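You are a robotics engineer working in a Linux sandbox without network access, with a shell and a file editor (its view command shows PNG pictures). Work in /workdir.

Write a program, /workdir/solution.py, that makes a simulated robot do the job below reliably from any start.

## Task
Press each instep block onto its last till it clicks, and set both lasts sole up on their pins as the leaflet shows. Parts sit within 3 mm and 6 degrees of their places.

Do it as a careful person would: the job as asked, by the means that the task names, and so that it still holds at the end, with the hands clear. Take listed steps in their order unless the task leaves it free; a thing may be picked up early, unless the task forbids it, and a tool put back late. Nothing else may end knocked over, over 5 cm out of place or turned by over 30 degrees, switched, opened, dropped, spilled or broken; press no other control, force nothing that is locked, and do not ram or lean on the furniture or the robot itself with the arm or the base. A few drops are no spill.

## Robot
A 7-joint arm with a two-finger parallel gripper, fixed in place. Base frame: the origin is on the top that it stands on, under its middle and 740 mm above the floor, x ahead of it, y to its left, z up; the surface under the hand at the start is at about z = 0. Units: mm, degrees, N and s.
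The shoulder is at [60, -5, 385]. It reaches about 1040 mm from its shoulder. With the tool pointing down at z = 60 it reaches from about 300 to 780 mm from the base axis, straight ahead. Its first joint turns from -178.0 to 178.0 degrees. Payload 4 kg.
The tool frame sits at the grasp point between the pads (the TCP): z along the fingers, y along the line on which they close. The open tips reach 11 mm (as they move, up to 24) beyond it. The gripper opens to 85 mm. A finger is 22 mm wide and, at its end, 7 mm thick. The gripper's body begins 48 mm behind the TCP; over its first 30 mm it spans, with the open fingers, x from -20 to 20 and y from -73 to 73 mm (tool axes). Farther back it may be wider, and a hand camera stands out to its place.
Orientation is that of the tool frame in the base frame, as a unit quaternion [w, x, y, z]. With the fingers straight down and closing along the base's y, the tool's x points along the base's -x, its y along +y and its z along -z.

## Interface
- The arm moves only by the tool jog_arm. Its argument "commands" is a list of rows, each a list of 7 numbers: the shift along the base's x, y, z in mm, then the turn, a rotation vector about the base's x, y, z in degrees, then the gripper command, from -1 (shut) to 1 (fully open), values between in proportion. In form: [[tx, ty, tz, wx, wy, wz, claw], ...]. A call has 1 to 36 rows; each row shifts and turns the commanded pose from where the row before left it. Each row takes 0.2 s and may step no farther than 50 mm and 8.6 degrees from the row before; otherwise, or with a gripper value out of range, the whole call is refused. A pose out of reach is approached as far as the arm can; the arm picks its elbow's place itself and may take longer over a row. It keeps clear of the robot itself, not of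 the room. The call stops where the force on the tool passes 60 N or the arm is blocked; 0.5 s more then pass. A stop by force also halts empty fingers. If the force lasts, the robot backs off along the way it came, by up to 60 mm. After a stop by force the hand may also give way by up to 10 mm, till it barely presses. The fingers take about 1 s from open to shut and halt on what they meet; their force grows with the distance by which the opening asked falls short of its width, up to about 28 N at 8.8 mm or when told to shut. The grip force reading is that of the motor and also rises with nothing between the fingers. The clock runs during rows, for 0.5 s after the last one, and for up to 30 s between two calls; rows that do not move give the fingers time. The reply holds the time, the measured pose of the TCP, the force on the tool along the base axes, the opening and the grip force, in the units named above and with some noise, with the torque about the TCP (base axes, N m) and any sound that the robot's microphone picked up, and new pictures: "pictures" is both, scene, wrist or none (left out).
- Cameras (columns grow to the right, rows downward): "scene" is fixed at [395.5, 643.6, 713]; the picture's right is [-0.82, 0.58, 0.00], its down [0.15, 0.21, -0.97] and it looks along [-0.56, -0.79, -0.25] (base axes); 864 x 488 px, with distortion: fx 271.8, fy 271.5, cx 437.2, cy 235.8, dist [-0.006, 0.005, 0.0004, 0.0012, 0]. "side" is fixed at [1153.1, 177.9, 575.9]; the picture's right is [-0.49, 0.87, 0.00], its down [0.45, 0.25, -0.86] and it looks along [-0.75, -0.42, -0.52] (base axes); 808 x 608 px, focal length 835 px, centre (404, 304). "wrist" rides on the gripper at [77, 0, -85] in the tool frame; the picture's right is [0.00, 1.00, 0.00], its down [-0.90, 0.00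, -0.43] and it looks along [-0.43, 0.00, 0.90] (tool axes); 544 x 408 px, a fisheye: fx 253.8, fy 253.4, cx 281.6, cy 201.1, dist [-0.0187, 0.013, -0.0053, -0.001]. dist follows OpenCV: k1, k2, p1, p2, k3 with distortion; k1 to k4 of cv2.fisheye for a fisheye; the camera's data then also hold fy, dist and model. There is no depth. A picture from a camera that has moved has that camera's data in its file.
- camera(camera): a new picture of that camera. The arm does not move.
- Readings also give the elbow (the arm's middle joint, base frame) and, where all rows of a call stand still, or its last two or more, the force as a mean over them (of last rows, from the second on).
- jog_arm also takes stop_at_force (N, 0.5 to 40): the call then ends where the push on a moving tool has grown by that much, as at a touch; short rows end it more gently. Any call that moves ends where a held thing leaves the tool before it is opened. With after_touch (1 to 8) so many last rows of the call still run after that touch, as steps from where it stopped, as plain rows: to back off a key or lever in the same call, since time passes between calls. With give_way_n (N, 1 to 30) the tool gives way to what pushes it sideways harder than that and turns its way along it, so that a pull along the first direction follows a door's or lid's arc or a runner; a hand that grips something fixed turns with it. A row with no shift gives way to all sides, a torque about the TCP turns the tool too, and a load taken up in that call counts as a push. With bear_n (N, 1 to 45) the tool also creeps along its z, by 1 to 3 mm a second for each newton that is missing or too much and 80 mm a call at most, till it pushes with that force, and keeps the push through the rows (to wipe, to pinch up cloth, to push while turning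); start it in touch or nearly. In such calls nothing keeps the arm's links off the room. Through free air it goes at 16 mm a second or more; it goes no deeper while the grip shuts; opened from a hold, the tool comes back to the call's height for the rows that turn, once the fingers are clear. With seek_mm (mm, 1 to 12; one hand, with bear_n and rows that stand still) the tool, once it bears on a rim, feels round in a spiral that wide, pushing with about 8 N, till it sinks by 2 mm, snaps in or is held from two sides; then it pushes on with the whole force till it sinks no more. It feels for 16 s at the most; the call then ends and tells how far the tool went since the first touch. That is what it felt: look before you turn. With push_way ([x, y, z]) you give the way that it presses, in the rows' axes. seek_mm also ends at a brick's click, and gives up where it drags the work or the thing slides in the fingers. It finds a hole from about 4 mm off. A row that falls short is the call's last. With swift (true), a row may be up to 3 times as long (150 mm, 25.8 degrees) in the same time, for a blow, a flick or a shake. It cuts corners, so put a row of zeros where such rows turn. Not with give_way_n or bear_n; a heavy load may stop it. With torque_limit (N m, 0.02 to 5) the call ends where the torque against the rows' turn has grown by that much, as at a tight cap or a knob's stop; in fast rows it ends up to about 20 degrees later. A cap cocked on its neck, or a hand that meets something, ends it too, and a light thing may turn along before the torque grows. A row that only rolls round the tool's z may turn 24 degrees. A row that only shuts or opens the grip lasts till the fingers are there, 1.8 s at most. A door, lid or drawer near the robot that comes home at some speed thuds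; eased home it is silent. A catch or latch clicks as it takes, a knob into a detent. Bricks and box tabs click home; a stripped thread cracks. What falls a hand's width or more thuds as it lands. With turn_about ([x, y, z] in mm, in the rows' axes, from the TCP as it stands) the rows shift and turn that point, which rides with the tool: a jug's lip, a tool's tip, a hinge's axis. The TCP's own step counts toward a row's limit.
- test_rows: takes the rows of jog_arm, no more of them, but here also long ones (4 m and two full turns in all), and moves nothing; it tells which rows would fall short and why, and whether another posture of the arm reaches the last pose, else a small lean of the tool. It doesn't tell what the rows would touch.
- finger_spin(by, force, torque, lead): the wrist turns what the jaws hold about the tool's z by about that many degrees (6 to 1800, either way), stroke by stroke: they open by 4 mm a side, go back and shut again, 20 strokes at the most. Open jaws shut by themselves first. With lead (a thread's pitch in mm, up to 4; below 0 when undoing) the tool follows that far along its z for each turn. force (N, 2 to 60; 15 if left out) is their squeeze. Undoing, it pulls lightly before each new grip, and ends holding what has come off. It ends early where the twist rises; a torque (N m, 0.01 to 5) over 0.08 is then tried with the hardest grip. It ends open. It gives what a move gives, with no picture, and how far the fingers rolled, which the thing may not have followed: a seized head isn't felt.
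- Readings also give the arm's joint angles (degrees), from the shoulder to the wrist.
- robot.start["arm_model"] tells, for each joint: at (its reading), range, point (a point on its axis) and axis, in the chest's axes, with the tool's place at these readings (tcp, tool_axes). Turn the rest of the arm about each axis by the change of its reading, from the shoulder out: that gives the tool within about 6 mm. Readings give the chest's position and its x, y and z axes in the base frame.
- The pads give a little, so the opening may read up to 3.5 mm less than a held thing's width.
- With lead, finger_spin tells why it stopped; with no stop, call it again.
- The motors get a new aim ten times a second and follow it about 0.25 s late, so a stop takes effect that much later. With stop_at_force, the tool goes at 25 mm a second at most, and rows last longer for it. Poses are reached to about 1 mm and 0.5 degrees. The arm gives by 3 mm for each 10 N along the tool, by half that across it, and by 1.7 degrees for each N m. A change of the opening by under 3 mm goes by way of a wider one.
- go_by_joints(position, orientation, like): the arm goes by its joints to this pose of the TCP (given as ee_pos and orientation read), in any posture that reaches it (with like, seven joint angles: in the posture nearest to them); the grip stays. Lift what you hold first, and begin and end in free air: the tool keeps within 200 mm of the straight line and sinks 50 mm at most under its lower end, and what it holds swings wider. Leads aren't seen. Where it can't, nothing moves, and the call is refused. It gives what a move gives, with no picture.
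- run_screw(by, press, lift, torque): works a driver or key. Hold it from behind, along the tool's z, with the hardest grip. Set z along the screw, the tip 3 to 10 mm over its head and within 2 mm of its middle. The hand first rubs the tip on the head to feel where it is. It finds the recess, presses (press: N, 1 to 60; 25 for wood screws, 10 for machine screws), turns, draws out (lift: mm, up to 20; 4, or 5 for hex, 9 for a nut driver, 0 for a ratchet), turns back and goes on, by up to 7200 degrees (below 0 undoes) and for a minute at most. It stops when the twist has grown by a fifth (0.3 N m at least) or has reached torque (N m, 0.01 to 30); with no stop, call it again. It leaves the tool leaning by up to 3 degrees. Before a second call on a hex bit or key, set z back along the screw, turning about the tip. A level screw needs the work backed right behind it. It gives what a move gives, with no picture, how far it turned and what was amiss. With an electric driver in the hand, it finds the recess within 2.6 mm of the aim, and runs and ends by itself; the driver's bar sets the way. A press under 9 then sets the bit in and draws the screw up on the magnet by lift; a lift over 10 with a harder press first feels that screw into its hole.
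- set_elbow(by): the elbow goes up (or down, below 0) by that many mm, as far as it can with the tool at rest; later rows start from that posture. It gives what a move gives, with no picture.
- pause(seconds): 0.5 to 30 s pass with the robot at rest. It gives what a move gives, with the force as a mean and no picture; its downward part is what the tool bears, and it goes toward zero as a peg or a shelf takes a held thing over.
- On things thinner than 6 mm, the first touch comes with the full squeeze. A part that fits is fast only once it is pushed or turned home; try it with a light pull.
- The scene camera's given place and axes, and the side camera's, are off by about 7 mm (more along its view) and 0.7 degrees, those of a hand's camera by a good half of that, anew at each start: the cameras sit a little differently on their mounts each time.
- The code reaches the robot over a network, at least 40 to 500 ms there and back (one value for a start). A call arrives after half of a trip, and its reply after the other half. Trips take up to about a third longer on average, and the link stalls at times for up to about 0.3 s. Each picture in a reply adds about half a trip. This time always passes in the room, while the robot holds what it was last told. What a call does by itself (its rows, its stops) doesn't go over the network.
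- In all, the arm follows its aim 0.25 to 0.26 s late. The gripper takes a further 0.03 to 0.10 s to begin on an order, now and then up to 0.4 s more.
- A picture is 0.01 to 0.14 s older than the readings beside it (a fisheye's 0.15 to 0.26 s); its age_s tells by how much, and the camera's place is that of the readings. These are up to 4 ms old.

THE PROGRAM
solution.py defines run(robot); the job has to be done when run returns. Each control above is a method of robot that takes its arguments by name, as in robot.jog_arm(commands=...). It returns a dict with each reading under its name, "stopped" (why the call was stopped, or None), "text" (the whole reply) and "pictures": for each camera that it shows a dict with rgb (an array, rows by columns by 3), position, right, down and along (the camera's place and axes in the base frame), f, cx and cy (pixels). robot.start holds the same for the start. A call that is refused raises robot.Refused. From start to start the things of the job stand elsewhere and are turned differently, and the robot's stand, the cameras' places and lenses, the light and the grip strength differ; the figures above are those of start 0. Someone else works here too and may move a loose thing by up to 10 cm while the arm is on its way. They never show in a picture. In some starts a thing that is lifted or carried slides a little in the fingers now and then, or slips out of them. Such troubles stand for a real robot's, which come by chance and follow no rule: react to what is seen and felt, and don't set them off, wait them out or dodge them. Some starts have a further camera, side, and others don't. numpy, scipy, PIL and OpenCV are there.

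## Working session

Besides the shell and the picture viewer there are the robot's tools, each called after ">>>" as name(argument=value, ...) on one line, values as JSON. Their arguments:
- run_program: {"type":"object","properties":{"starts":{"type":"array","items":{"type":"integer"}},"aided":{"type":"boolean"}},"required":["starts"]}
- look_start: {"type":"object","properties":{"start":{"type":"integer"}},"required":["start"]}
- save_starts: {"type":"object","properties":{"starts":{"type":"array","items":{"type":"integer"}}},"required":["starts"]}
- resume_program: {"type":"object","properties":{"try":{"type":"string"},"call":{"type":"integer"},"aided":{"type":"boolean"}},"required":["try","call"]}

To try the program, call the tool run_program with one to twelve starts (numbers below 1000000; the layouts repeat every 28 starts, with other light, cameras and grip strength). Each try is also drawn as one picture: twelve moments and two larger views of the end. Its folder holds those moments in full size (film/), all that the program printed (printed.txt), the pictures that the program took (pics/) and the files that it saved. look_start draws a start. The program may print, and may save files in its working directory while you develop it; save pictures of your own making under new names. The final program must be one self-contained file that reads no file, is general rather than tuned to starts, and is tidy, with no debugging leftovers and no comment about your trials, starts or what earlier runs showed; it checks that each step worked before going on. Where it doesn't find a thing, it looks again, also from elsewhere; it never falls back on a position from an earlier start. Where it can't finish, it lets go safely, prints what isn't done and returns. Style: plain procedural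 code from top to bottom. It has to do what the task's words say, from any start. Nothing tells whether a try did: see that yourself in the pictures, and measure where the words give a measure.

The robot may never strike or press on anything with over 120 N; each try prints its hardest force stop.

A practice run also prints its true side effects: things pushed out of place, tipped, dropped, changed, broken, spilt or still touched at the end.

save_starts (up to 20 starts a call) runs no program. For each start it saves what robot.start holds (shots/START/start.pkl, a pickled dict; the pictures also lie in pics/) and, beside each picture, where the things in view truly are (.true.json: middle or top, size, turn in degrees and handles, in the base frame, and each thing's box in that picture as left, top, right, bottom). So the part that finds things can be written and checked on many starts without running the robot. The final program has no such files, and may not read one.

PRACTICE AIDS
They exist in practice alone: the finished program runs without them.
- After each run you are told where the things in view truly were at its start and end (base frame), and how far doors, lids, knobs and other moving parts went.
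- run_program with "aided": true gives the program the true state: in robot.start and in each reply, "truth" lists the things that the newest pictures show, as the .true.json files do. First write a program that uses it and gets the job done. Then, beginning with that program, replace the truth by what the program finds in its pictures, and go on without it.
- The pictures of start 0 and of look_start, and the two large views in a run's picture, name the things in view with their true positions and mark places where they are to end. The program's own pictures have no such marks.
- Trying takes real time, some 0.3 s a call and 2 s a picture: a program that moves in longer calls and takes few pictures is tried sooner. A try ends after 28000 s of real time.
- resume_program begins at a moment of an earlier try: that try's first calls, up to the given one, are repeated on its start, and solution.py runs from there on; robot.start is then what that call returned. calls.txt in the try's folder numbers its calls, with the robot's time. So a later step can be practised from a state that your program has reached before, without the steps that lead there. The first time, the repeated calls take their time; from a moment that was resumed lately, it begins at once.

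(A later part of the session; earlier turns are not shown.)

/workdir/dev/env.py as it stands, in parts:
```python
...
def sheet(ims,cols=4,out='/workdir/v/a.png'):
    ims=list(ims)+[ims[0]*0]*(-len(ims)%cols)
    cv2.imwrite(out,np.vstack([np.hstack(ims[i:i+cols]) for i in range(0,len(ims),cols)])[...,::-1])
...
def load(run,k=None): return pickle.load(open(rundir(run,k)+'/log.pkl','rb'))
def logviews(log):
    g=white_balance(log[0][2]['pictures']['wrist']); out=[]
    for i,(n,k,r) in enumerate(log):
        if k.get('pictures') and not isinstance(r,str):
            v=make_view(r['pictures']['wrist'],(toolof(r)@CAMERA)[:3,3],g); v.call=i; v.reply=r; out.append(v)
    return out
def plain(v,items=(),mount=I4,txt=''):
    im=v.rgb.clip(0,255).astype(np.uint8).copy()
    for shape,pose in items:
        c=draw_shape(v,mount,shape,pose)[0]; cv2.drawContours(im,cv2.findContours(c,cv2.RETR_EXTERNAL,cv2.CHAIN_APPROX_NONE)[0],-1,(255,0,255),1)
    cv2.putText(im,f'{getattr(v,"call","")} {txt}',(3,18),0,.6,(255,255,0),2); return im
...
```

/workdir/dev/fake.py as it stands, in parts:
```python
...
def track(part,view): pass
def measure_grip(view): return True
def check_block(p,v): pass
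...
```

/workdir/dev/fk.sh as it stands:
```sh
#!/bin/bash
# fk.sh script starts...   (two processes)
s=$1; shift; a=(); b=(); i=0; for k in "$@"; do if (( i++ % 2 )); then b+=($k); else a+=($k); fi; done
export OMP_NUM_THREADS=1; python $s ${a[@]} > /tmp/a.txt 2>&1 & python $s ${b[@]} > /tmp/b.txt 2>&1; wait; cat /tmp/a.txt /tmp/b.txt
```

```bash
cd /workdir; sed -i 's/^def measure_grip(view): return True/def measure_grip(view,*a): return True/' dev/fake.py; time dev/fk.sh dev/fake.py 15 17 19 21 23 25 26 27; sh dev/mk.sh; cat dev/tr.sh dev/res.sh dev/env.py dev/calls.py dev/slips.py
```

```text
15 L28/129 move right r398 L23/61 move blue br755 L19/95 L41/129 L29/131 -153 L26/168 L20/109 -153 L35/168 calls 118 gj 24 top 0 carry 3649 off 0 margin 6  22s
19 move yellow br265 L23/58 L30/129 move blue br798 L13/59 L25/129 L43/126 -153 L39/168 L32/109 -153 L36/168 calls 114 gj 20 top 0 carry 3980 off 0 margin 7  25s
23 move yellow br246 L22/59 L41/186 move right r341 L16/74 L46/129 L30/109 -153 L29/168 L24/109 -153 L37/168 calls 120 gj 24 top 0 carry 3925 off 0 margin 8  25s
26 move yellow br257 L11/58 L31/129 move right r249 L22/117 move blue br793 L20/89 L36/134 L29/109 -153 L29/168 L19/109 -153 L34/168 calls 131 gj 26 top 0 carry 4125 off 0 margin 9  23s
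17 L35/153 L27/129 L49/273 -153 JOINTS L28/109 -153 L34/168 calls 98 gj 23 top 168 carry 3683 off 0 margin 10  19s
21 L42/129 move right r265 L21/60 move blue br833 L22/59 L31/129 L38/133 -153 L32/168 L21/109 -153 L36/168 calls 118 gj 23 top 0 carry 3755 off 0 margin 6  27s
25 move yellow br254 L34/58 L43/153 move right r272 L17/182 move blue br764 L7/58 L45/129 L26/109 -153 L43/168 L20/109 -153 L36/168 calls 134 gj 27 top 0 carry 4012 off 0 margin 9  22s
27 move yellow br240 L24/59 L33/151 L32/129 L47/186 -153 L41/200 L24/118 -153 L34/168 calls 99 gj 16 top 0 carry 4022 off 0 margin 10  20s
1551 solution.py
#!/bin/sh
# last run's trace, short
cd /workdir; d=${1:-$(ls -d runs/*/ | tail -1)}; grep -v "cand" $d/trace.txt | sed 's/stopped in row \([0-9]*\): the force.*tool got/force@\1/; s/; the commanded pose is now the measured one//' | cut -c1-${2:-165}
#!/bin/sh
# res.sh RUN START CALL [extra.py]: build a solution that takes up the state of that try at that call
cd /workdir; sh dev/mk.sh >/dev/null
cat >> solution.py <<F
RUN, START, CALL = $1, $2, $3
F
cat dev/restail.py $4 >> solution.py; python -m py_compile solution.py
import pickle,json,glob,time,sys
for f in sorted(glob.glob('/workdir/src/[a-z]_*.py')): exec(compile(open(f).read(),f,'exec'))
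np.set_printoptions(precision=2,suppress=True,linewidth=170)
def overlay(view,mount,items,size=400,reach=3,zoom=True):
    O=[o for shape,pose in items for o in outline(view,mount,shape,pose)]; A=np.concatenate([o[2] for o in O]) if O and zoom else np.array([[12,204.],[532,204]])
    c=(A.min(0)+A.max(0))/2; h=(A.max(0)-A.min(0)).max()/2+12; k=size/2/h
    M=np.array([[k,0,size/2-k*c[0]],[0,k,size/2-k*c[1]]]); im=cv2.warpAffine(view.rgb,M,(size,size),flags=cv2.INTER_CUBIC).clip(0,255).astype(np.uint8)
    for col,bl,at,n in O:
        off,ok=find_edges(view,col,at,n,reach)
        for a,nn,o,g in zip(at,n,off,ok):
            p=np.round((a*k+M[:,2])*8).astype(int); cv2.circle(im,tuple(p),8,(255,255,255) if g else (255,0,255),-1,cv2.LINE_AA,3)
            if g: cv2.line(im,tuple(p),tuple(np.round(((a+nn*o)*k+M[:,2])*8).astype(int)),(255,0,0),1,cv2.LINE_AA,3)
    return im
def sheet(ims,cols=4,out='/workdir/v/a.png'):
    ims=list(ims)+[ims[0]*0]*(-len(ims)%cols)
    cv2.imwrite(out,np.vstack([np.hstack(ims[i:i+cols]) for i in range(0,len(ims),cols)])[...,::-1])
def start(k): return pickle.load(open(f'/workdir/shots/{k%28}/start.pkl','rb'))
def truth(k): return {t['name']:t for f in glob.glob(f'/workdir/shots/{k%28}/pics/*.true.json') for t in json.load(open(f))['things']}
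I4=np.eye(4)
def rundir(run,k=None):
    return sorted(glob.glob(f'/workdir/runs/{run:03d}_start'+('*' if k is None else str(k))))[0]
def load(run,k=None): return pickle.load(open(rundir(run,k)+'/log.pkl','rb'))
def logviews(log):
    g=white_balance(log[0][2]['pictures']['wrist']); out=[]
    for i,(n,k,r) in enumerate(log):
        if k.get('pictures') and not isinstance(r,str):
            v=make_view(r['pictures']['wrist'],(toolof(r)@CAMERA)[:3,3],g); v.call=i; v.reply=r; out.append(v)
    return out
def plain(v,items=(),mount=I4,txt=''):
    im=v.rgb.clip(0,255).astype(np.uint8).copy()
    for shape,pose in items:
        c=draw_shape(v,mount,shape,pose)[0]; cv2.drawContours(im,cv2.findContours(c,cv2.RETR_EXTERNAL,cv2.CHAIN_APPROX_NONE)[0],-1,(255,0,255),1)
    cv2.putText(im,f'{getattr(v,"call","")} {txt}',(3,18),0,.6,(255,255,0),2); return im
class Replay:
    class Refused(Exception): pass
    def __init__(s,log,upto=None): s.log=log; s.start=log[0][2]; s.i=0; s.upto=upto or len(log)-1
    def __getattr__(s,name):
        def call(**k):
            s.i+=1
            if s.i>s.upto: raise KeyboardInterrupt('end of log')
            n,kk,r=s.log[s.i]; cell.calls=s.i
            if n!=name or bool(kk.get('pictures'))!=bool(k.get('pictures')): raise KeyboardInterrupt(f'diverged at {s.i}')
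            if isinstance(r,str): raise s.Refused(r)
            return r
        return call
def surveylog(k): return load(17 if k<2 else 18 if k<14 else 19 if k<26 else 20,k)
def toolof(r):
    T=shift(*r['ee_pos']); T[:3,:3]=Rotation.from_quat(np.roll(r['orientation'],-1)).as_matrix(); return T
_t=open('/workdir/dev/logtail.py').read(); exec(_t[:_t.index('_run = run')])
exec(open('/workdir/dev/env.py').read())
run_,k,a,b=map(int,sys.argv[1:5]); log=load(run_,k)
for i in range(a,min(b+1,len(log))):
    n,kk,r=log[i]
    if isinstance(r,str): print(i,n,r); continue
    rows=np.array(kk.get('commands',[[0]*7]))
    print(i,n[:3],len(rows),rows[:,:3].sum(0).round(1),kk.get('stop_at_force',''),'pos',r['ee_pos'],'F',r['ft_force'],'T',r['wrist_torque'],'gap',r['finger_gap'],(r['stopped'] or '')[:25],'t',r['time_s'])
    if len(sys.argv)>5 and kk.get('pictures'): print('    ',[(t['name'],t['centre'],t['yaw'],t['tilt']) for t in r.get('truth',[]) if sys.argv[5] in t['name']])
exec(open('/workdir/dev/env.py').read())
for d in sorted(sum((glob.glob(f'/workdir/runs/{int(a):03d}_start*') for a in sys.argv[1:]),[])):
    log=pickle.load(open(d+'/log.pkl','rb')); held=None; out=[]; prev=log[0][2]
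    for i,(n,k,r) in enumerate(log):
        if isinstance(r,str): continue
        g=r['finger_gap']; T=toolof(r)
        if held is None and 35<g<73 and r['grasp_force']>10: held=(i,r['time_s'],T,g,r['grasp_force'])
        elif held and (g<20 or r['grasp_force']<5):
            tilt=np.degrees(np.arccos(np.clip(T[2,:3]@held[2][2,:3],-1,1)))
            out.append(('SLIP' if g<20 else 'ok')+' c%d gap %.0f F%.0f %.0fs'%(i,held[3],held[4],r['time_s']-held[1])+(' %s z %.0f tilt %.0f'%(n,T[2,3],tilt) if g<20 else '')); held=None
    print(d[-12:],' | '.join(out))
real	1m35.776s
user	3m0.420s
sys	0m2.065s
```

>>> run_program(starts=[1,2,3,4], aided=true)

```text
start 1: the program ran to its end; ended at 1659 s after 623 calls; force stops 0; side effects: none; picture: runs/029_start1/film.png
truly, at the start (base frame, mm): left last middle [525.0, 200.0, 34.0], turned 69.0 degrees; right last middle [333.0, -152.0, 34.0], turned -62.0 degrees; yellow instep block middle [168.0, -240.0, 16.0], turned -115.0 degrees; blue instep block middle [511.0, 19.0, 16.0], turned 137.0 degrees; last leaflet middle [555.0, -192.0, 133.0], turned -134.0 degrees
truly, at the end (base frame, mm): left last middle [445.0, 73.0, 87.0], turned 46.0 degrees; right last middle [360.0, -12.0, 87.0], turned 46.0 degrees; yellow instep block middle [448.0, 68.0, 68.0], turned 46.0 degrees; blue instep block middle [364.0, -15.0, 68.0], turned 45.0 degrees; last leaflet middle [555.0, -192.0, 133.0], turned -134.0 degrees
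join: the right last is no longer where it was
mount: the right last slipped out of the fingers
mount: the right last slipped out of the fingers
mount: the right last slipped out of the fingers
mount: the right last slipped out of the fingers
mount: the right last slipped out of the fingers
mount: the right last slipped out of the fingers
mount: the right last slipped out of the fingers
mount: the right last slipped out of the fingers
mount: the right last slipped out of the fingers
mount: the right last does not sit in the fingers as it should
mount: the right last does not sit in the fingers as it should
calls 623 pics 88 cpu 128 sim 1658.4

start 2: the program ran to its end; ended at 565 s after 227 calls; force stops 0; side effects: none; picture: runs/029_start2/film.png
truly, at the start (base frame, mm): left last middle [520.0, 57.0, 34.0], turned -130.0 degrees; right last middle [264.0, -285.0, 34.0], turned -50.0 degrees; yellow instep block middle [42.0, -226.0, 16.0], turned 6.0 degrees; blue instep block middle [539.0, 247.0, 16.0], turned -111.0 degrees; last leaflet middle [562.0, -251.0, 133.0], turned -134.0 degrees; sealed talc tin middle [849.0, 7.0, 60.0], turned -123.0 degrees
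truly, at the end (base frame, mm): left last middle [408.0, -34.0, 87.0], turned 45.0 degrees; right last middle [324.0, -118.0, 87.0], turned 45.0 degrees; yellow instep block middle [411.0, -39.0, 68.0], turned 45.0 degrees; blue instep block middle [329.0, -121.0, 68.0], turned 45.0 degrees; last leaflet middle [562.0, -251.0, 133.0], turned -134.0 degrees
join: the blue block slipped out of the fingers
join: the fingers missed the blue block
join: the blue block slipped out of the fingers
calls 227 pics 35 cpu 45 sim 565.0

start 3: the program ran to its end; ended at 513 s after 201 calls; force stops 1, the hardest at 64 N; side effects: last right is still touched; picture: runs/029_start3/film.png
truly, at the start (base frame, mm): left last middle [717.0, -383.0, 34.0], turned 87.0 degrees; right last middle [213.0, -330.0, 34.0], turned -51.0 degrees; yellow instep block middle [4.0, -266.0, 16.0], turned 141.0 degrees; blue instep block middle [721.0, -175.0, 16.0], turned -40.0 degrees
truly, at the end (base frame, mm): left last middle [663.0, -88.0, 27.0], turned 177.0 degrees; right last middle [-82.0, -429.0, 25.0], turned -94.0 degrees; yellow instep block middle [648.0, -77.0, 22.0], turned 177.0 degrees; blue instep block middle [-82.0, -430.0, 6.0], turned -95.0 degrees; last leaflet middle [355.0, -534.0, 133.0], turned 180.0 degrees
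join: the yellow block slipped out of the fingers
mount: the right last slipped out of the fingers
mount: the left last slipped out of the fingers
mount: the right last does not sit in the fingers as it should
let_go: the hand fell short of its place
let_go: the hand was stopped: stopped in row 3: the force on the tool passed its limit at 64 N (the readings are from after the stop); the commanded pose is now the measured one
let_go: the hand fell short of its place
Not done: the left last does not sit true on its pin.
Not done: the right last does not sit true on its pin.
calls 201 pics 31 cpu 45 sim 512.6

start 4: the program ran to its end; ended at 805 s after 323 calls; force stops 0; side effects: none; picture: runs/029_start4/film.png
truly, at the start (base frame, mm): left last middle [353.0, 145.0, 34.0], turned 168.0 degrees; right last middle [689.0, -185.0, 34.0], turned 127.0 degrees; yellow instep block middle [694.0, -330.0, 16.0], turned -170.0 degrees; blue instep block middle [473.0, 54.0, 16.0], turned -75.0 degrees
truly, at the end (base frame, mm): left last middle [459.0, -16.0, 87.0], turned 135.0 degrees; right last middle [543.0, -100.0, 87.0], turned 136.0 degrees; yellow instep block middle [158.0, 470.0, 4.0], turned -143.0 degrees; blue instep block middle [546.0, -95.0, 68.0], turned 136.0 degrees; last leaflet middle [692.0, 134.0, 133.0], turned -45.0 degrees
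join: the yellow block slipped out of the fingers
join: the fingers missed the blue block
join: the yellow block slipped out of the fingers
mount: the right last slipped out of the fingers
mount: the left last slipped out of the fingers
mount: the left last does not sit in the fingers as it should
calls 323 pics 47 cpu 66 sim 805.0
```

```bash
cd /workdir; for k in 3 4; do echo == $k; dev/tr.sh runs/029_start$k 190; done
```

```text
== 3
== 4bash: dev/tr.sh: Permission denied
bash: dev/tr.sh: Permission denied
```

```bash
cd /workdir; for k in 1 2; do echo == $k; dev/tr.sh runs/029_start$k 150; done; python dev/slips.py 29
```

```text
== 1
== 2
s/029_start1 ok c46 gap 47 F37 19s | ok c67 gap 48 F38 29s | ok c93 gap 48 F37 36s | ok c121 gap 58 F37 23s | ok c141 gap 48 F38 23s | ok c164 gap 57 F37 30s | ok c176 gap 60 F36 26s | SLIP c190 gap 57 F37 12s jog_arm z 183 tilt 1 | ok c212 gap 57 F37 28s | SLIP c218 gap 59 F37 9s jog_arm z 185 tilt 90 | SLIP c239 gap 69 F37 10s jog_arm z 90 tilt 70 | ok c269 gap 69 F38 21s | SLIP c293 gap 57 F38 12s jog_arm z 102 tilt 61 | ok c317 gap 57 F38 26s | SLIP c323 gap 58 F36 8s jog_arm z 198 tilt 90 | ok c345 gap 69 F38 23s | SLIP c365 gap 69 F38 3s jog_arm z 76 tilt 0 | SLIP c388 gap 70 F37 7s jog_arm z 88 tilt 50 | ok c413 gap 69 F38 24s | ok c440 gap 57 F37 22s | SLIP c445 gap 59 F37 9s jog_arm z 212 tilt 90 | SLIP c463 gap 69 F37 6s jog_arm z 86 tilt 28 | ok c490 gap 69 F37 18s | ok c515 gap 58 F36 17s | ok c540 gap 57 F37 33s | ok c559 gap 57 F36 24s | ok c578 gap 58 F37 46s | ok c602 gap 58 F37 22s
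s/029_start2 ok c44 gap 48 F38 14s | ok c60 gap 48 F38 23s | SLIP c74 gap 48 F38 19s go_by_joints z 129 tilt 0 | ok c87 gap 58 F38 15s | SLIP c121 gap 49 F38 5s jog_arm z 53 tilt 0 | ok c143 gap 48 F38 17s | ok c163 gap 57 F38 21s | ok c175 gap 59 F38 24s | ok c196 gap 57 F38 23s | ok c207 gap 58 F39 21s
s/029_start3 ok c45 gap 57 F33 15s | ok c62 gap 46 F35 18s | SLIP c72 gap 48 F34 9s jog_arm z 68 tilt 0 | ok c93 gap 48 F34 23s | ok c117 gap 48 F34 18s | ok c133 gap 58 F34 22s | SLIP c139 gap 59 F35 8s jog_arm z 85 tilt 90 | ok c157 gap 57 F34 25s | SLIP c163 gap 59 F34 6s jog_arm z 87 tilt 90
s/029_start4 ok c43 gap 58 F31 19s | SLIP c59 gap 48 F32 7s jog_arm z 54 tilt 0 | SLIP c89 gap 48 F32 5s jog_arm z 127 tilt 0 | ok c111 gap 48 F31 21s | ok c140 gap 48 F31 24s | SLIP c156 gap 57 F31 17s jog_arm z 113 tilt 89 | ok c176 gap 57 F31 20s | SLIP c182 gap 58 F31 9s jog_arm z 153 tilt 90 | ok c210 gap 57 F32 28s | ok c221 gap 59 F31 21s | ok c243 gap 70 F32 17s | ok c270 gap 57 F31 30s | ok c288 gap 57 F32 22s | ok c301 gap 59 F32 21sbash: dev/tr.sh: Permission denied
bash: dev/tr.sh: Permission denied
```

```bash
cd /workdir; chmod +x dev/*.sh; for k in 3 4; do echo == $k; dev/tr.sh runs/029_start$k 190; done
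```

```text
== 3
    0 STEP survey
   31 STEP join yellow
   35 track left last 0.95 [ 717. -383.   35.] err [0.2 0.3 0.3] yaw -0.4 tilt 0.0/0
   38 gap 57.4
   39 level 17 60.2
   41 grip left last 0.84 [ 606. -301.   37.] err [ 0.7  0.1 -0. ] yaw 0.2 tilt 0.6/1 [ 5.88  2.1  31.88 -0.69  0.06  0.93] 1
   44 -- jog_arm force@6 [] 49.9
   44 touch 0.52
   52 track yellow block 0.98 [   5. -266.   16.] err [ 0.7 -0.4 -0.2] yaw 0.1 tilt 0.0/0
   56 gap 46.4
   57 level 28 58.12
   59 grip yellow block 0.84 [ -70. -431.   52.] err [ 0.   0.8 -0.2] yaw -0.2 tilt 0.7/0 [ 0.14  0.35 -0.16  0.37  0.09  0.01] 1
   61 -- jog_arm force@5 [] 46.4
   61 touch 0.44
   66 track yellow block 0.77 [ -70. -430.   16.] err [-0.3  0.1 -0.2] yaw -0.7 tilt 0.0/0
   70 gap 47.6
   71 level 39 148.29
   72 -- jog_arm stopped in row 31: the held thing left the tool [] 0.0
join: the yellow block slipped out of the fingers
   72 STEP let_go
   74 STEP join blue
   79 track blue block 0.88 [ 721. -175.   16.] err [-0.4  0.2 -0.2] yaw -0.0 tilt 0.0/0
   84 gap 47.9
   85 level 28 134.52
   88 grip blue block 0.71 [ 249. -302.  122.] err [-0.4 -0.   0.9] yaw 0.3 tilt 1.7/2 [-0.12 -0.97  0.43 -1.5   0.17  0.7 ] 9
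   88 track right last 0.93 [ 213. -330.   35.] err [-0.4 -0.   0.3] yaw 0.5 tilt 0.0/0
   92 -- jog_arm force@9 ['heard: snap'] 47.6
   92 seat True 0.27 [0.5, 0.9, 0.5]
   95 track right last 0.88 [ 213. -329.   35.] err [0.3 0.7 0.3] yaw 0.5 tilt 0.0/0
   95 STEP join yellow
  103 track yellow block 0.93 [ 365. -345.   16.] err [ 0.2  0.1 -0.2] yaw -0.2 tilt 0.0/0
  109 gap 48.1
  110 level 17 129.3
  112 grip yellow block 0.83 [ 605. -250.  124.] err [-0.8  0.   0.7] yaw 0.0 tilt 0.3/0 [ 0.89  0.47 -0.34  0.27  0.21 -0.03] 1
  112 track left last 0.95 [ 605. -296.   35.] err [-0.4 -0.2  0.3] yaw 0.0 tilt 0.0/0
  116 -- jog_arm None ['heard: snap'] 48.1
  116 seat True 0.14 [-2.2, -0.2, 7.0]
  119 track left last 0.83 [ 605. -296.   35.] err [0.2 0.1 0.3] yaw -0.1 tilt 0.0/0
  119 STEP mount blue
  123 track right last 0.90 [ 214. -329.   35.] err [0.6 0.8 0.3] yaw 0.5 tilt 0.0/0
  127 gap 57.5
  128 level 28 109.7
  130 grip right last 0.51 [ -14. -428.  135.] err [ 1.9 -0.5 -0.1] yaw 19.6 tilt 86.9/88 [-6.35 -1.18  9.38  0.78 -2.91 -0.98] 9
  132 -- jog_arm force@5 [] 54.9
  132 touch 0.25
  137 gap 58.6
  138 level 34 168.22
  139 -- jog_arm stopped in row 26: the held thing left the tool [] 0.0
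mount: the right last slipped out of the fingers
  139 STEP let_go
  141 STEP mount yellow
  147 track left last 0.83 [ 605. -296.   35.] err [-0.2  0.2  0.3] yaw -0.1 tilt 0.0/0
  150 gap 56.7
  151 level 43 109.7
  154 grip left last 0.64 [ 651. -114.  131.] err [1.4 0.9 0.2] yaw 172.2 tilt 91.0/90 [-0.77  0.45 -0.92  0.07  1.06 -0.03] 9
  156 -- jog_arm force@5 [] 56.7
  156 touch 2.27
  161 gap 58.6
  162 level 43 168.22
  163 -- jog_arm stopped in row 20: the held thing left the tool [] 0.4
mount: the left last slipped out of the fingers
  163 STEP let_go
  165 STEP mount blue
  175 check right last 0.00 [ 296. -263.   86.] err [305.7 113.7  63.8] yaw -108.9 tilt 176.0/156 -0.0 [ 0.  0. -0.  0. -0.  0.]
  181 track right last 0.82 [ -11. -376.   24.] err [-0.5  0.6  1. ] yaw 179.6 tilt 155.9/156
  185 gap 58.6
  186 level 23 168.22
  188 grip right last 0.38 [ 295. -288.  127.] err [  3.3   7.5 -11.4] yaw -172.4 tilt 136.7/143 [  9.24  -7.3  -33.82  -5.59 -42.87   5.47] 9
mount: the right last does not sit in the fingers as it should
  188 STEP let_go
  188 level 27 168.22
  190 grip right last 0.27 [ -67. -428.   25.] err [14.8 -0.5  0.6] yaw -177.5 tilt 163.3/161 [ -4.65  -4.23 -39.23  -2.68  -6.16  -1.92] 9
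let_go: the hand fell short of its place
  194 STEP let_go
  194 level 4 90.1
  195 -- jog_arm stopped in row 3: the force on the tool passed its limit at 64 N (the readings are from after the stop) [] 50.1
let_go: the hand was stopped: stopped in row 3: the force on the tool passed its limit at 64 N (the readings are from after the stop)
  195 STEP let_go
  195 level 4 90.3
  197 grip right last 0.19 [ -71. -430.   28.] err [11.1 -1.3  3.2] yaw -179.3 tilt 165.5/162 [ -6.34  -0.16 -36.66  -0.95  -8.44  -3.27] 9
let_go: the hand fell short of its place
Not done: the left last does not sit true on its pin.
Not done: the right last does not sit true on its pin.
calls 201 pics 31 cpu 45 sim 512.6
== 4
    0 STEP survey
   26 STEP join yellow
   30 track left last 0.96 [353. 145.  35.] err [-0.4  0.1  0.3] yaw -0.6 tilt 0.0/0
   34 gap 57.9
   35 level 19 61.2
   37 grip left last 0.72 [289. 289.  70.] err [ 1.  -0.4  0.7] yaw -0.5 tilt 0.1/0 [-0.7   1.25 -0.29  0.2  -0.1   0.32] 9
   42 -- jog_arm force@6 [] 57.9
   42 touch 0.19
   51 track yellow block 0.95 [ 694. -331.   16.] err [-0.3 -0.6 -0.2] yaw 0.3 tilt 0.0/0
   57 gap 48.0
   58 level 39 134.51
   59 -- jog_arm stopped in row 20: the held thing left the tool [] 0.1
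join: the yellow block slipped out of the fingers
   59 STEP let_go
   61 STEP join blue
   66 track blue block 0.97 [474.  54.  16.] err [ 0.5 -0.1 -0.2] yaw 0.1 tilt 0.0/0
   70 gap 0.0
join: the fingers missed the blue block
   70 STEP let_go
   72 STEP join yellow
   82 track yellow block 0.97 [ 447. -289.   16.] err [-0.2  0.4 -0.2] yaw -0.0 tilt 0.0/0
   87 gap 47.9
   88 level 33 134.62
   89 -- jog_arm stopped in row 12: the held thing left the tool [] 0.0
join: the yellow block slipped out of the fingers
   89 STEP let_go
   90 STEP join blue
   98 track blue block 0.97 [433. 132.  16.] err [ 0.3 -0.5 -0.2] yaw 0.4 tilt 0.0/0
  103 gap 48.0
  104 level 24 129.31
  106 grip blue block 0.75 [ 650. -214.  123.] err [-0.4 -0.4  0. ] yaw 0.6 tilt 1.0/1 [-1.31 -1.11  0.39 -0.03  0.78  0.62] 9
  106 track right last 0.98 [ 688. -186.   35.] err [-0.4 -0.4  0.3] yaw -0.1 tilt 0.0/0
  110 -- jog_arm None ['heard: snap'] 48.0
  110 seat True -0.6 [1.4, 1.2, 2.6]
  113 track right last 0.87 [ 689. -185.   35.] err [-0.1 -0.2  0.3] yaw 0.0 tilt 0.0/0
  113 STEP join yellow
  123 track yellow block 0.95 [ 403. -198.   16.] err [ 0.  -0.2 -0.2] yaw 0.3 tilt 0.0/0
  129 gap 48.2
  130 level 28 134.66
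  132 grip yellow block 0.86 [336. 291. 122.] err [-0.6  0.3 -0.2] yaw 0.4 tilt 2.5/3 [ 0.85 -0.11  1.54  2.15  1.29 -0.22] 1
  132 track left last 0.98 [290. 290.  35.] err [-0.2  0.5  0.3] yaw 0.1 tilt 0.0/0
  139 -- jog_arm force@9 ['heard: snap'] 46.8
  139 seat True 0.16 [-0.4, 0.0, 1.7]
  142 track left last 0.84 [291. 289.  35.] err [ 0.5 -0.2  0.3] yaw -0.5 tilt 0.0/0
  142 STEP mount blue
  149 track right last 0.93 [ 689. -186.   35.] err [-0.1 -0.6  0.3] yaw 0.1 tilt 0.0/0
  153 gap 57.3
  154 level 41 109.7
  156 -- jog_arm stopped in row 7: the held thing left the tool [] 0.0
mount: the right last slipped out of the fingers
  156 STEP let_go
  157 STEP mount yellow
  164 track left last 0.86 [291. 289.  35.] err [0.9 0.  0.3] yaw -0.4 tilt 0.0/0
  169 gap 57.4
  170 level 23 109.7
  172 grip left last 0.57 [289. 291. 132.] err [-0.3 -0.   1.7] yaw -176.3 tilt 91.1/90 [ 0.11  0.87 -0.84  0.04  0.97  0.15] 9
  175 -- jog_arm force@4 [] 57.4
  175 touch 2.99
  180 gap 58.4
  181 level 33 168.21
  182 -- jog_arm stopped in row 32: the held thing left the tool [] 0.2
mount: the left last slipped out of the fingers
  182 STEP let_go
  183 STEP mount blue
  191 check right last 0.00 [543. -99.  86.] err [ 16.7 214.4  52.8] yaw -17.0 tilt 176.0/0 0.0 [ 0. -0. -0. -0. -0. -0.]
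  195 track right last 0.84 [ 527. -314.   35.] err [0.4 0.3 0.3] yaw 0.4 tilt 0.0/0
  200 gap 57.0
  201 level 48 109.7
  204 grip right last 0.59 [ 516. -341.  128.] err [-0.3 -0.9  1. ] yaw 43.2 tilt 89.8/90 [-0.27 -1.7   1.54 -0.7   0.18  0.09] 9
  209 -- jog_arm force@5 [] 56.7
  209 touch 1.97
  214 gap 59.1
  215 level 29 168.21
  217 grip right last 0.64 [ 545. -102.  137.] err [-0.4  0.4  0.2] yaw -179.9 tilt 179.2/179 [-0.01 -0.99 -1.39  0.43 -0.51 -0.99] 9
  220 -- jog_arm force@19 [] 59.1
  220 pin -0.4 [1.0, 0.3, -2.1] [0.01, -0.01, 0.0]
  222 STEP mount yellow
  227 check left last 0.00 [459. -15.  86.] err [  -7.4 -154.6   59.8] yaw 86.0 tilt 176.0/104 0.0 [ 0. -0. -0. -0. -0. -0.]
  227 turn left last (0, 0.97, 0.23) (0, 0.52, -0.85) 222
  231 track left last 0.95 [465. 139.  27.] err [-0.6 -0.1 -0.4] yaw 169.5 tilt 100.7/104
  237 gap 69.7
  238 level 26 103.02
  240 grip left last 0.76 [291. 290.  83.] err [0.6 0.2 0.1] yaw -0.1 tilt 33.4/35 [-0.63  1.22 -0.37  1.85 -0.65  0.21] 1
  242 -- jog_arm force@5 [] 69.7
  242 touch -0.21
  254 check left last 0.00 [459. -15.  86.] err [ 160.6 -294.6   52.8] yaw -14.0 tilt 176.0/0 0.0 [ 0. -0. -0. -0. -0. -0.]
  258 track left last 0.90 [298. 280.  35.] err [0.  0.7 0.3] yaw -0.0 tilt 0.0/0
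  261 gap 57.3
  262 level 32 109.7
  263 -- jog_arm None ['heard: pop'] 49.3
  264 grip left last 0.11 [324. 303. 137.] err [-30.1  27.4 102.5] yaw 166.5 tilt 100.6/0 [-10.88   1.42 -11.42   4.22  10.05  -1.69] 9
mount: the left last does not sit in the fingers as it should
  264 STEP let_go
  264 level 23 109.5
  266 grip left last 0.68 [284. 291.  35.] err [1.6 1.  1.1] yaw -0.4 tilt 0.8/0 [ 5.63  0.22 32.76  0.76 -0.56 -2.34] 9
  269 -- jog_arm force@6 [] 49.3
  269 touch 0.44
  272 STEP mount yellow
  275 track left last 0.72 [284. 291.  35.] err [0.2 0.7 0.3] yaw -0.4 tilt 0.0/0
  281 gap 56.6
  282 level 26 109.7
  284 grip left last 0.57 [335. 290. 131.] err [-0.4  0.9  1.4] yaw 159.4 tilt 91.2/90 [-1.25  0.87  0.16  0.01  1.48 -0.09] 9
  287 -- jog_arm force@4 [] 56.6
  287 touch 3.45
  294 gap 58.7
  295 level 33 168.21
  297 grip left last 0.65 [461. -12. 137.] err [-0.5 -0.1  1. ] yaw 179.4 tilt 179.9/180 [-5.29  0.76 -2.69 -0.18 -0.07  0.79] 9
  300 -- jog_arm force@19 [] 57.2
  300 pin -0.41 [0.4, 0.2, -3.2] [-0.05, 0.04, 0.01]
  302 STEP press_home blue
  309 -- jog_arm force@11 [] 0.1
  309 press 0.99 [-0.9, 0.4, 1.7]
  311 STEP press_home yellow
  316 -- jog_arm force@11 [] 0.1
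  316 press 0.89 [0.5, 0.8, 0.6]
  318 STEP check blue
  320 check right last 0.95 [ 542. -100.   87.] err [-1.  -0.1 -0.1] yaw 179.5 tilt 176.5/176 0.48 [-0.48 -1.06  0.19  0.47 -0.29 -0.01]
  320 STEP check yellow
  323 check left last 0.95 [459. -17.  87.] err [-0.2 -0.8 -0.1] yaw -179.7 tilt 176.5/176 0.32 [ 0.28 -1.64  0.18  0.41 -0.3  -0.  ]
calls 323 pics 47 cpu 66 sim 805.0
```

```bash
cd /workdir; python dev/calls.py 29 4 256 276 'left last' | cut -c1-220; python dev/calls.py 29 3 178 201 'right last' | cut -c1-220
```

```text
256 go_ 1 [0 0 0]  pos [293.1, 239.9, 164.3] F [0.6, -0.6, -0.5] T [0.01, -0.01, 0.0] gap 84.8  t 633.0
257 go_ 1 [0 0 0]  pos [309.6, 299.0, 112.2] F [0.5, -0.1, -0.3] T [0.01, 0.02, -0.03] gap 84.8  t 635.4
258 jog 2 [0. 0. 0.]  pos [309.6, 299.1, 112.3] F [0.1, 0.1, 0.3] T [0.0, 0.01, 0.01] gap 84.8  t 636.4
     [('left last', [298.0, 279.0, 34.0], -31.0, 0)]
259 jog 4 [ -7.9 -13.2 -31.8] 10 pos [301.9, 284.9, 81.7] F [0.4, 0.3, -0.2] T [0.0, 0.01, -0.03] gap 84.8  t 639.1
260 jog 9 [-14.2 -22.3 -54.7] 10 pos [287.5, 263.3, 27.3] F [0.6, 0.1, -0.1] T [0.03, 0.02, 0.04] gap 84.8  t 642.6
261 jog 7 [0. 0. 0.]  pos [287.6, 263.6, 27.5] F [-0.5, 0.8, 0.6] T [0.0, 0.03, 0.02] gap 57.3  t 645.2
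262 jog 6 [ 0.1 -1.  34.5]  pos [286.8, 261.9, 62.0] F [0.0, -0.2, -2.7] T [-0.03, -0.03, 0.04] gap 57.3  t 647.0
263 jog 35 [54.  23.2 47.7]  pos [341.6, 286.0, 109.4] F [0.1, -0.5, 0.5] T [0.01, 0.02, 0.0] gap 49.3  t 658.5
264 jog 2 [0. 0. 0.]  pos [341.6, 286.1, 109.5] F [0.4, 0.2, -0.6] T [0.04, -0.03, 0.02] gap 49.3  t 659.5
     [('left last', [354.0, 275.0, 34.0], -128.0, 0)]
265 jog 26 [-71.9   3.9 -47.5]  pos [269.5, 290.8, 60.7] F [0.0, -0.5, 0.6] T [0.0, -0.03, 0.01] gap 49.3  t 667.0
266 jog 2 [0. 0. 0.]  pos [269.5, 290.8, 60.7] F [0.7, -1.1, 0.7] T [0.04, -0.02, 0.0] gap 49.3  t 668.0
     [('left last', [282.0, 290.0, 34.0], -87.0, 0)]
267 jog 3 [ 5.9 -0.6  5.1] 10 pos [275.3, 289.3, 66.0] F [0.2, 0.1, 0.1] T [-0.01, -0.03, 0.0] gap 49.3  t 670.0
268 jog 3 [ 0.1  0.9 -0.2]  pos [276.0, 290.4, 65.6] F [0.5, 0.3, 0.2] T [-0.01, 0.0, 0.01] gap 49.3  t 671.2
269 jog 10 [  0.   0. -18.] 4 pos [276.3, 291.0, 60.2] F [-0.5, -1.1, 0.4] T [-0.02, 0.02, 0.04] gap 49.3 stopped in row 6: the for t 673.0
270 jog 7 [0. 0. 0.]  pos [276.1, 291.0, 60.2] F [0.8, -0.2, -0.3] T [-0.03, -0.02, 0.03] gap 85.1  t 675.6
271 jog 13 [35.6 -2.1 71.6]  pos [309.9, 288.3, 132.5] F [-0.3, -0.7, -0.3] T [-0.01, -0.01, 0.03] gap 85.1  t 678.9
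272 jog 7 [0. 0. 0.]  pos [309.8, 288.2, 132.4] F [0.1, -0.1, 0.2] T [0.02, 0.0, 0.03] gap 85.1  t 680.9
273 jog 7 [0. 0. 0.]  pos [309.8, 288.2, 132.4] F [0.1, 0.1, 0.3] T [0.02, 0.01, 0.03] gap 85.1  t 683.2
274 go_ 1 [0 0 0]  pos [312.4, 290.3, 112.8] F [-0.3, -1.0, 0.5] T [0.01, 0.0, -0.02] gap 85.1  t 684.4
275 jog 2 [0. 0. 0.]  pos [312.8, 290.2, 112.8] F [0.0, 0.1, -0.1] T [0.01, 0.02, 0.03] gap 85.1  t 685.4
     [('left last', [284.0, 290.0, 34.0], -88.0, 0)]
276 jog 4 [-21.4   0.7 -32.3] 10 pos [290.2, 292.8, 80.2] F [0.6, -0.7, -1.0] T [-0.02, -0.03, -0.01] gap 85.1  t 688.2
178 go_ 1 [0 0 0]  pos [-16.2, -391.8, 141.6] F [1.4, 0.2, 0.2] T [-0.02, -0.03, 0.02] gap 84.8  t 463.0
179 go_ 1 [0 0 0]  pos [-64.6, -383.3, 131.6] F [-0.5, 0.0, -0.2] T [0.0, 0.0, 0.01] gap 84.8  t 466.4
180 go_ 1 [0 0 0]  pos [-64.5, -394.8, 121.0] F [0.5, 0.1, 0.0] T [-0.03, -0.02, 0.02] gap 84.8  t 467.7
181 jog 2 [0. 0. 0.]  pos [-64.3, -394.4, 120.6] F [0.6, 0.5, -0.8] T [0.0, -0.02, 0.0] gap 84.8  t 468.7
     [('right last', [-10.0, -377.0, 23.0], -71.0, 156)]
182 jog 4 [ 23.    7.7 -25.3] 10 pos [-41.2, -385.2, 96.5] F [1.2, 0.4, -0.6] T [0.01, -0.01, 0.0] gap 84.8  t 471.3
183 jog 9 [ 38.   11.3 -45.7] 10 pos [-3.3, -376.4, 50.0] F [-0.3, -0.3, -0.2] T [0.04, -0.03, 0.0] gap 84.8  t 474.7
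184 jog 3 [0.1 2.5 0.8]  pos [-3.1, -373.9, 50.9] F [0.4, 0.0, 0.1] T [0.01, -0.04, 0.02] gap 84.8  t 475.9
185 jog 7 [0. 0. 0.]  pos [-3.1, -374.2, 51.1] F [1.2, 0.5, -0.1] T [-0.01, 0.04, 0.02] gap 58.6  t 478.5
186 jog 6 [-0.1  0.3 34.7]  pos [-3.2, -372.4, 86.8] F [1.0, 0.7, 4.5] T [0.03, 0.05, 0.02] gap 53.5  t 480.8
187 jog 26 [298.9 129.4  74.4]  pos [295.3, -243.1, 161.1] F [0.7, -0.3, -2.2] T [0.1, -0.01, 0.0] gap 53.5  t 486.8
188 jog 2 [0. 0. 0.]  pos [295.3, -243.0, 161.1] F [0.0, 0.6, -2.7] T [0.1, -0.01, 0.0] gap 53.5  t 487.8
     [('right last', [292.0, -295.0, 138.0], -3.0, 143)]
189 jog 30 [-356.9 -187.   -75.5]  pos [-63.0, -429.9, 90.2] F [-1.1, 3.0, 11.6] T [0.32, 0.04, -0.01] gap 50.1  t 495.4
190 jog 2 [0. 0. 0.]  pos [-62.9, -430.1, 90.2] F [-0.4, 3.4, 11.6] T [0.3, -0.02, 0.02] gap 50.1  t 496.4
     [('right last', [-82.0, -427.0, 25.0], -95.0, 161)]
191 jog 3 [ 1.3  0.1 -4.6] 10 pos [-63.0, -430.4, 90.2] F [-2.8, 4.1, 19.2] T [0.51, 0.04, 0.03] gap 50.1  t 498.1
192 jog 3 [ 1.4  0.4 -4.6]  pos [-63.0, -430.3, 90.1] F [-3.3, 5.5, 30.4] T [0.72, -0.04, 0.04] gap 50.1  t 499.4
193 jog 3 [ 1.4  0.3 -4.5]  pos [-62.8, -430.7, 90.1] F [-3.0, 7.0, 38.5] T [0.84, -0.05, 0.1] gap 50.1  t 500.6
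194 jog 3 [ 1.2  0.7 -4.5]  pos [-62.6, -430.9, 90.1] F [-4.7, 7.8, 47.5] T [0.91, -0.06, 0.12] gap 50.1  t 501.8
195 jog 7 [ 1.   0.9 -4.5]  pos [-63.2, -430.4, 90.3] F [0.6, 0.6, 1.8] T [0.16, -0.02, 0.03] gap 50.1 stopped in row 3: the for t 503.7
196 jog 7 [ 1.6  0.4 -4.7]  pos [-61.9, -431.1, 90.4] F [-1.9, 0.2, 11.8] T [0.23, 0.01, 0.02] gap 50.1  t 506.4
197 jog 2 [0. 0. 0.]  pos [-61.9, -431.2, 90.4] F [-1.3, 0.5, 10.8] T [0.21, -0.04, 0.06] gap 50.1  t 507.4
     [('right last', [-82.0, -429.0, 25.0], -94.0, 162)]
198 jog 3 [ 0.3  1.2 -4.8] 10 pos [-62.1, -431.4, 90.3] F [-2.3, 2.6, 19.2] T [0.34, -0.1, 0.06] gap 50.1  t 509.0
199 jog 3 [ 0.5  1.4 -4.7]  pos [-61.9, -431.1, 90.3] F [-3.1, 2.3, 28.3] T [0.47, -0.13, 0.04] gap 50.1  t 510.2
200 jog 3 [ 0.3  1.1 -4.7]  pos [-62.1, -430.6, 90.3] F [-3.1, 2.4, 36.3] T [0.5, -0.18, 0.04] gap 50.1  t 511.4
201 jog 3 [ 0.5  0.6 -4.7]  pos [-62.4, -431.3, 90.2] F [-4.4, 1.6, 48.2] T [0.66, -0.18, 0.02] gap 50.1  t 512.6
```

```bash
cd /workdir; cat > dev/pv.py <<'E'
exec(open('/workdir/dev/env.py').read())
# pv.py RUN START call call ... : wrist pictures
run_,k=map(int,sys.argv[1:3]); V=logviews(load(run_,k)); want=list(map(int,sys.argv[3:]))
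sheet([plain(v) for v in V if v.call in want],3)
E
python dev/pv.py 29 4 258 264 266 275 320 323
```

```text
(no output)
```

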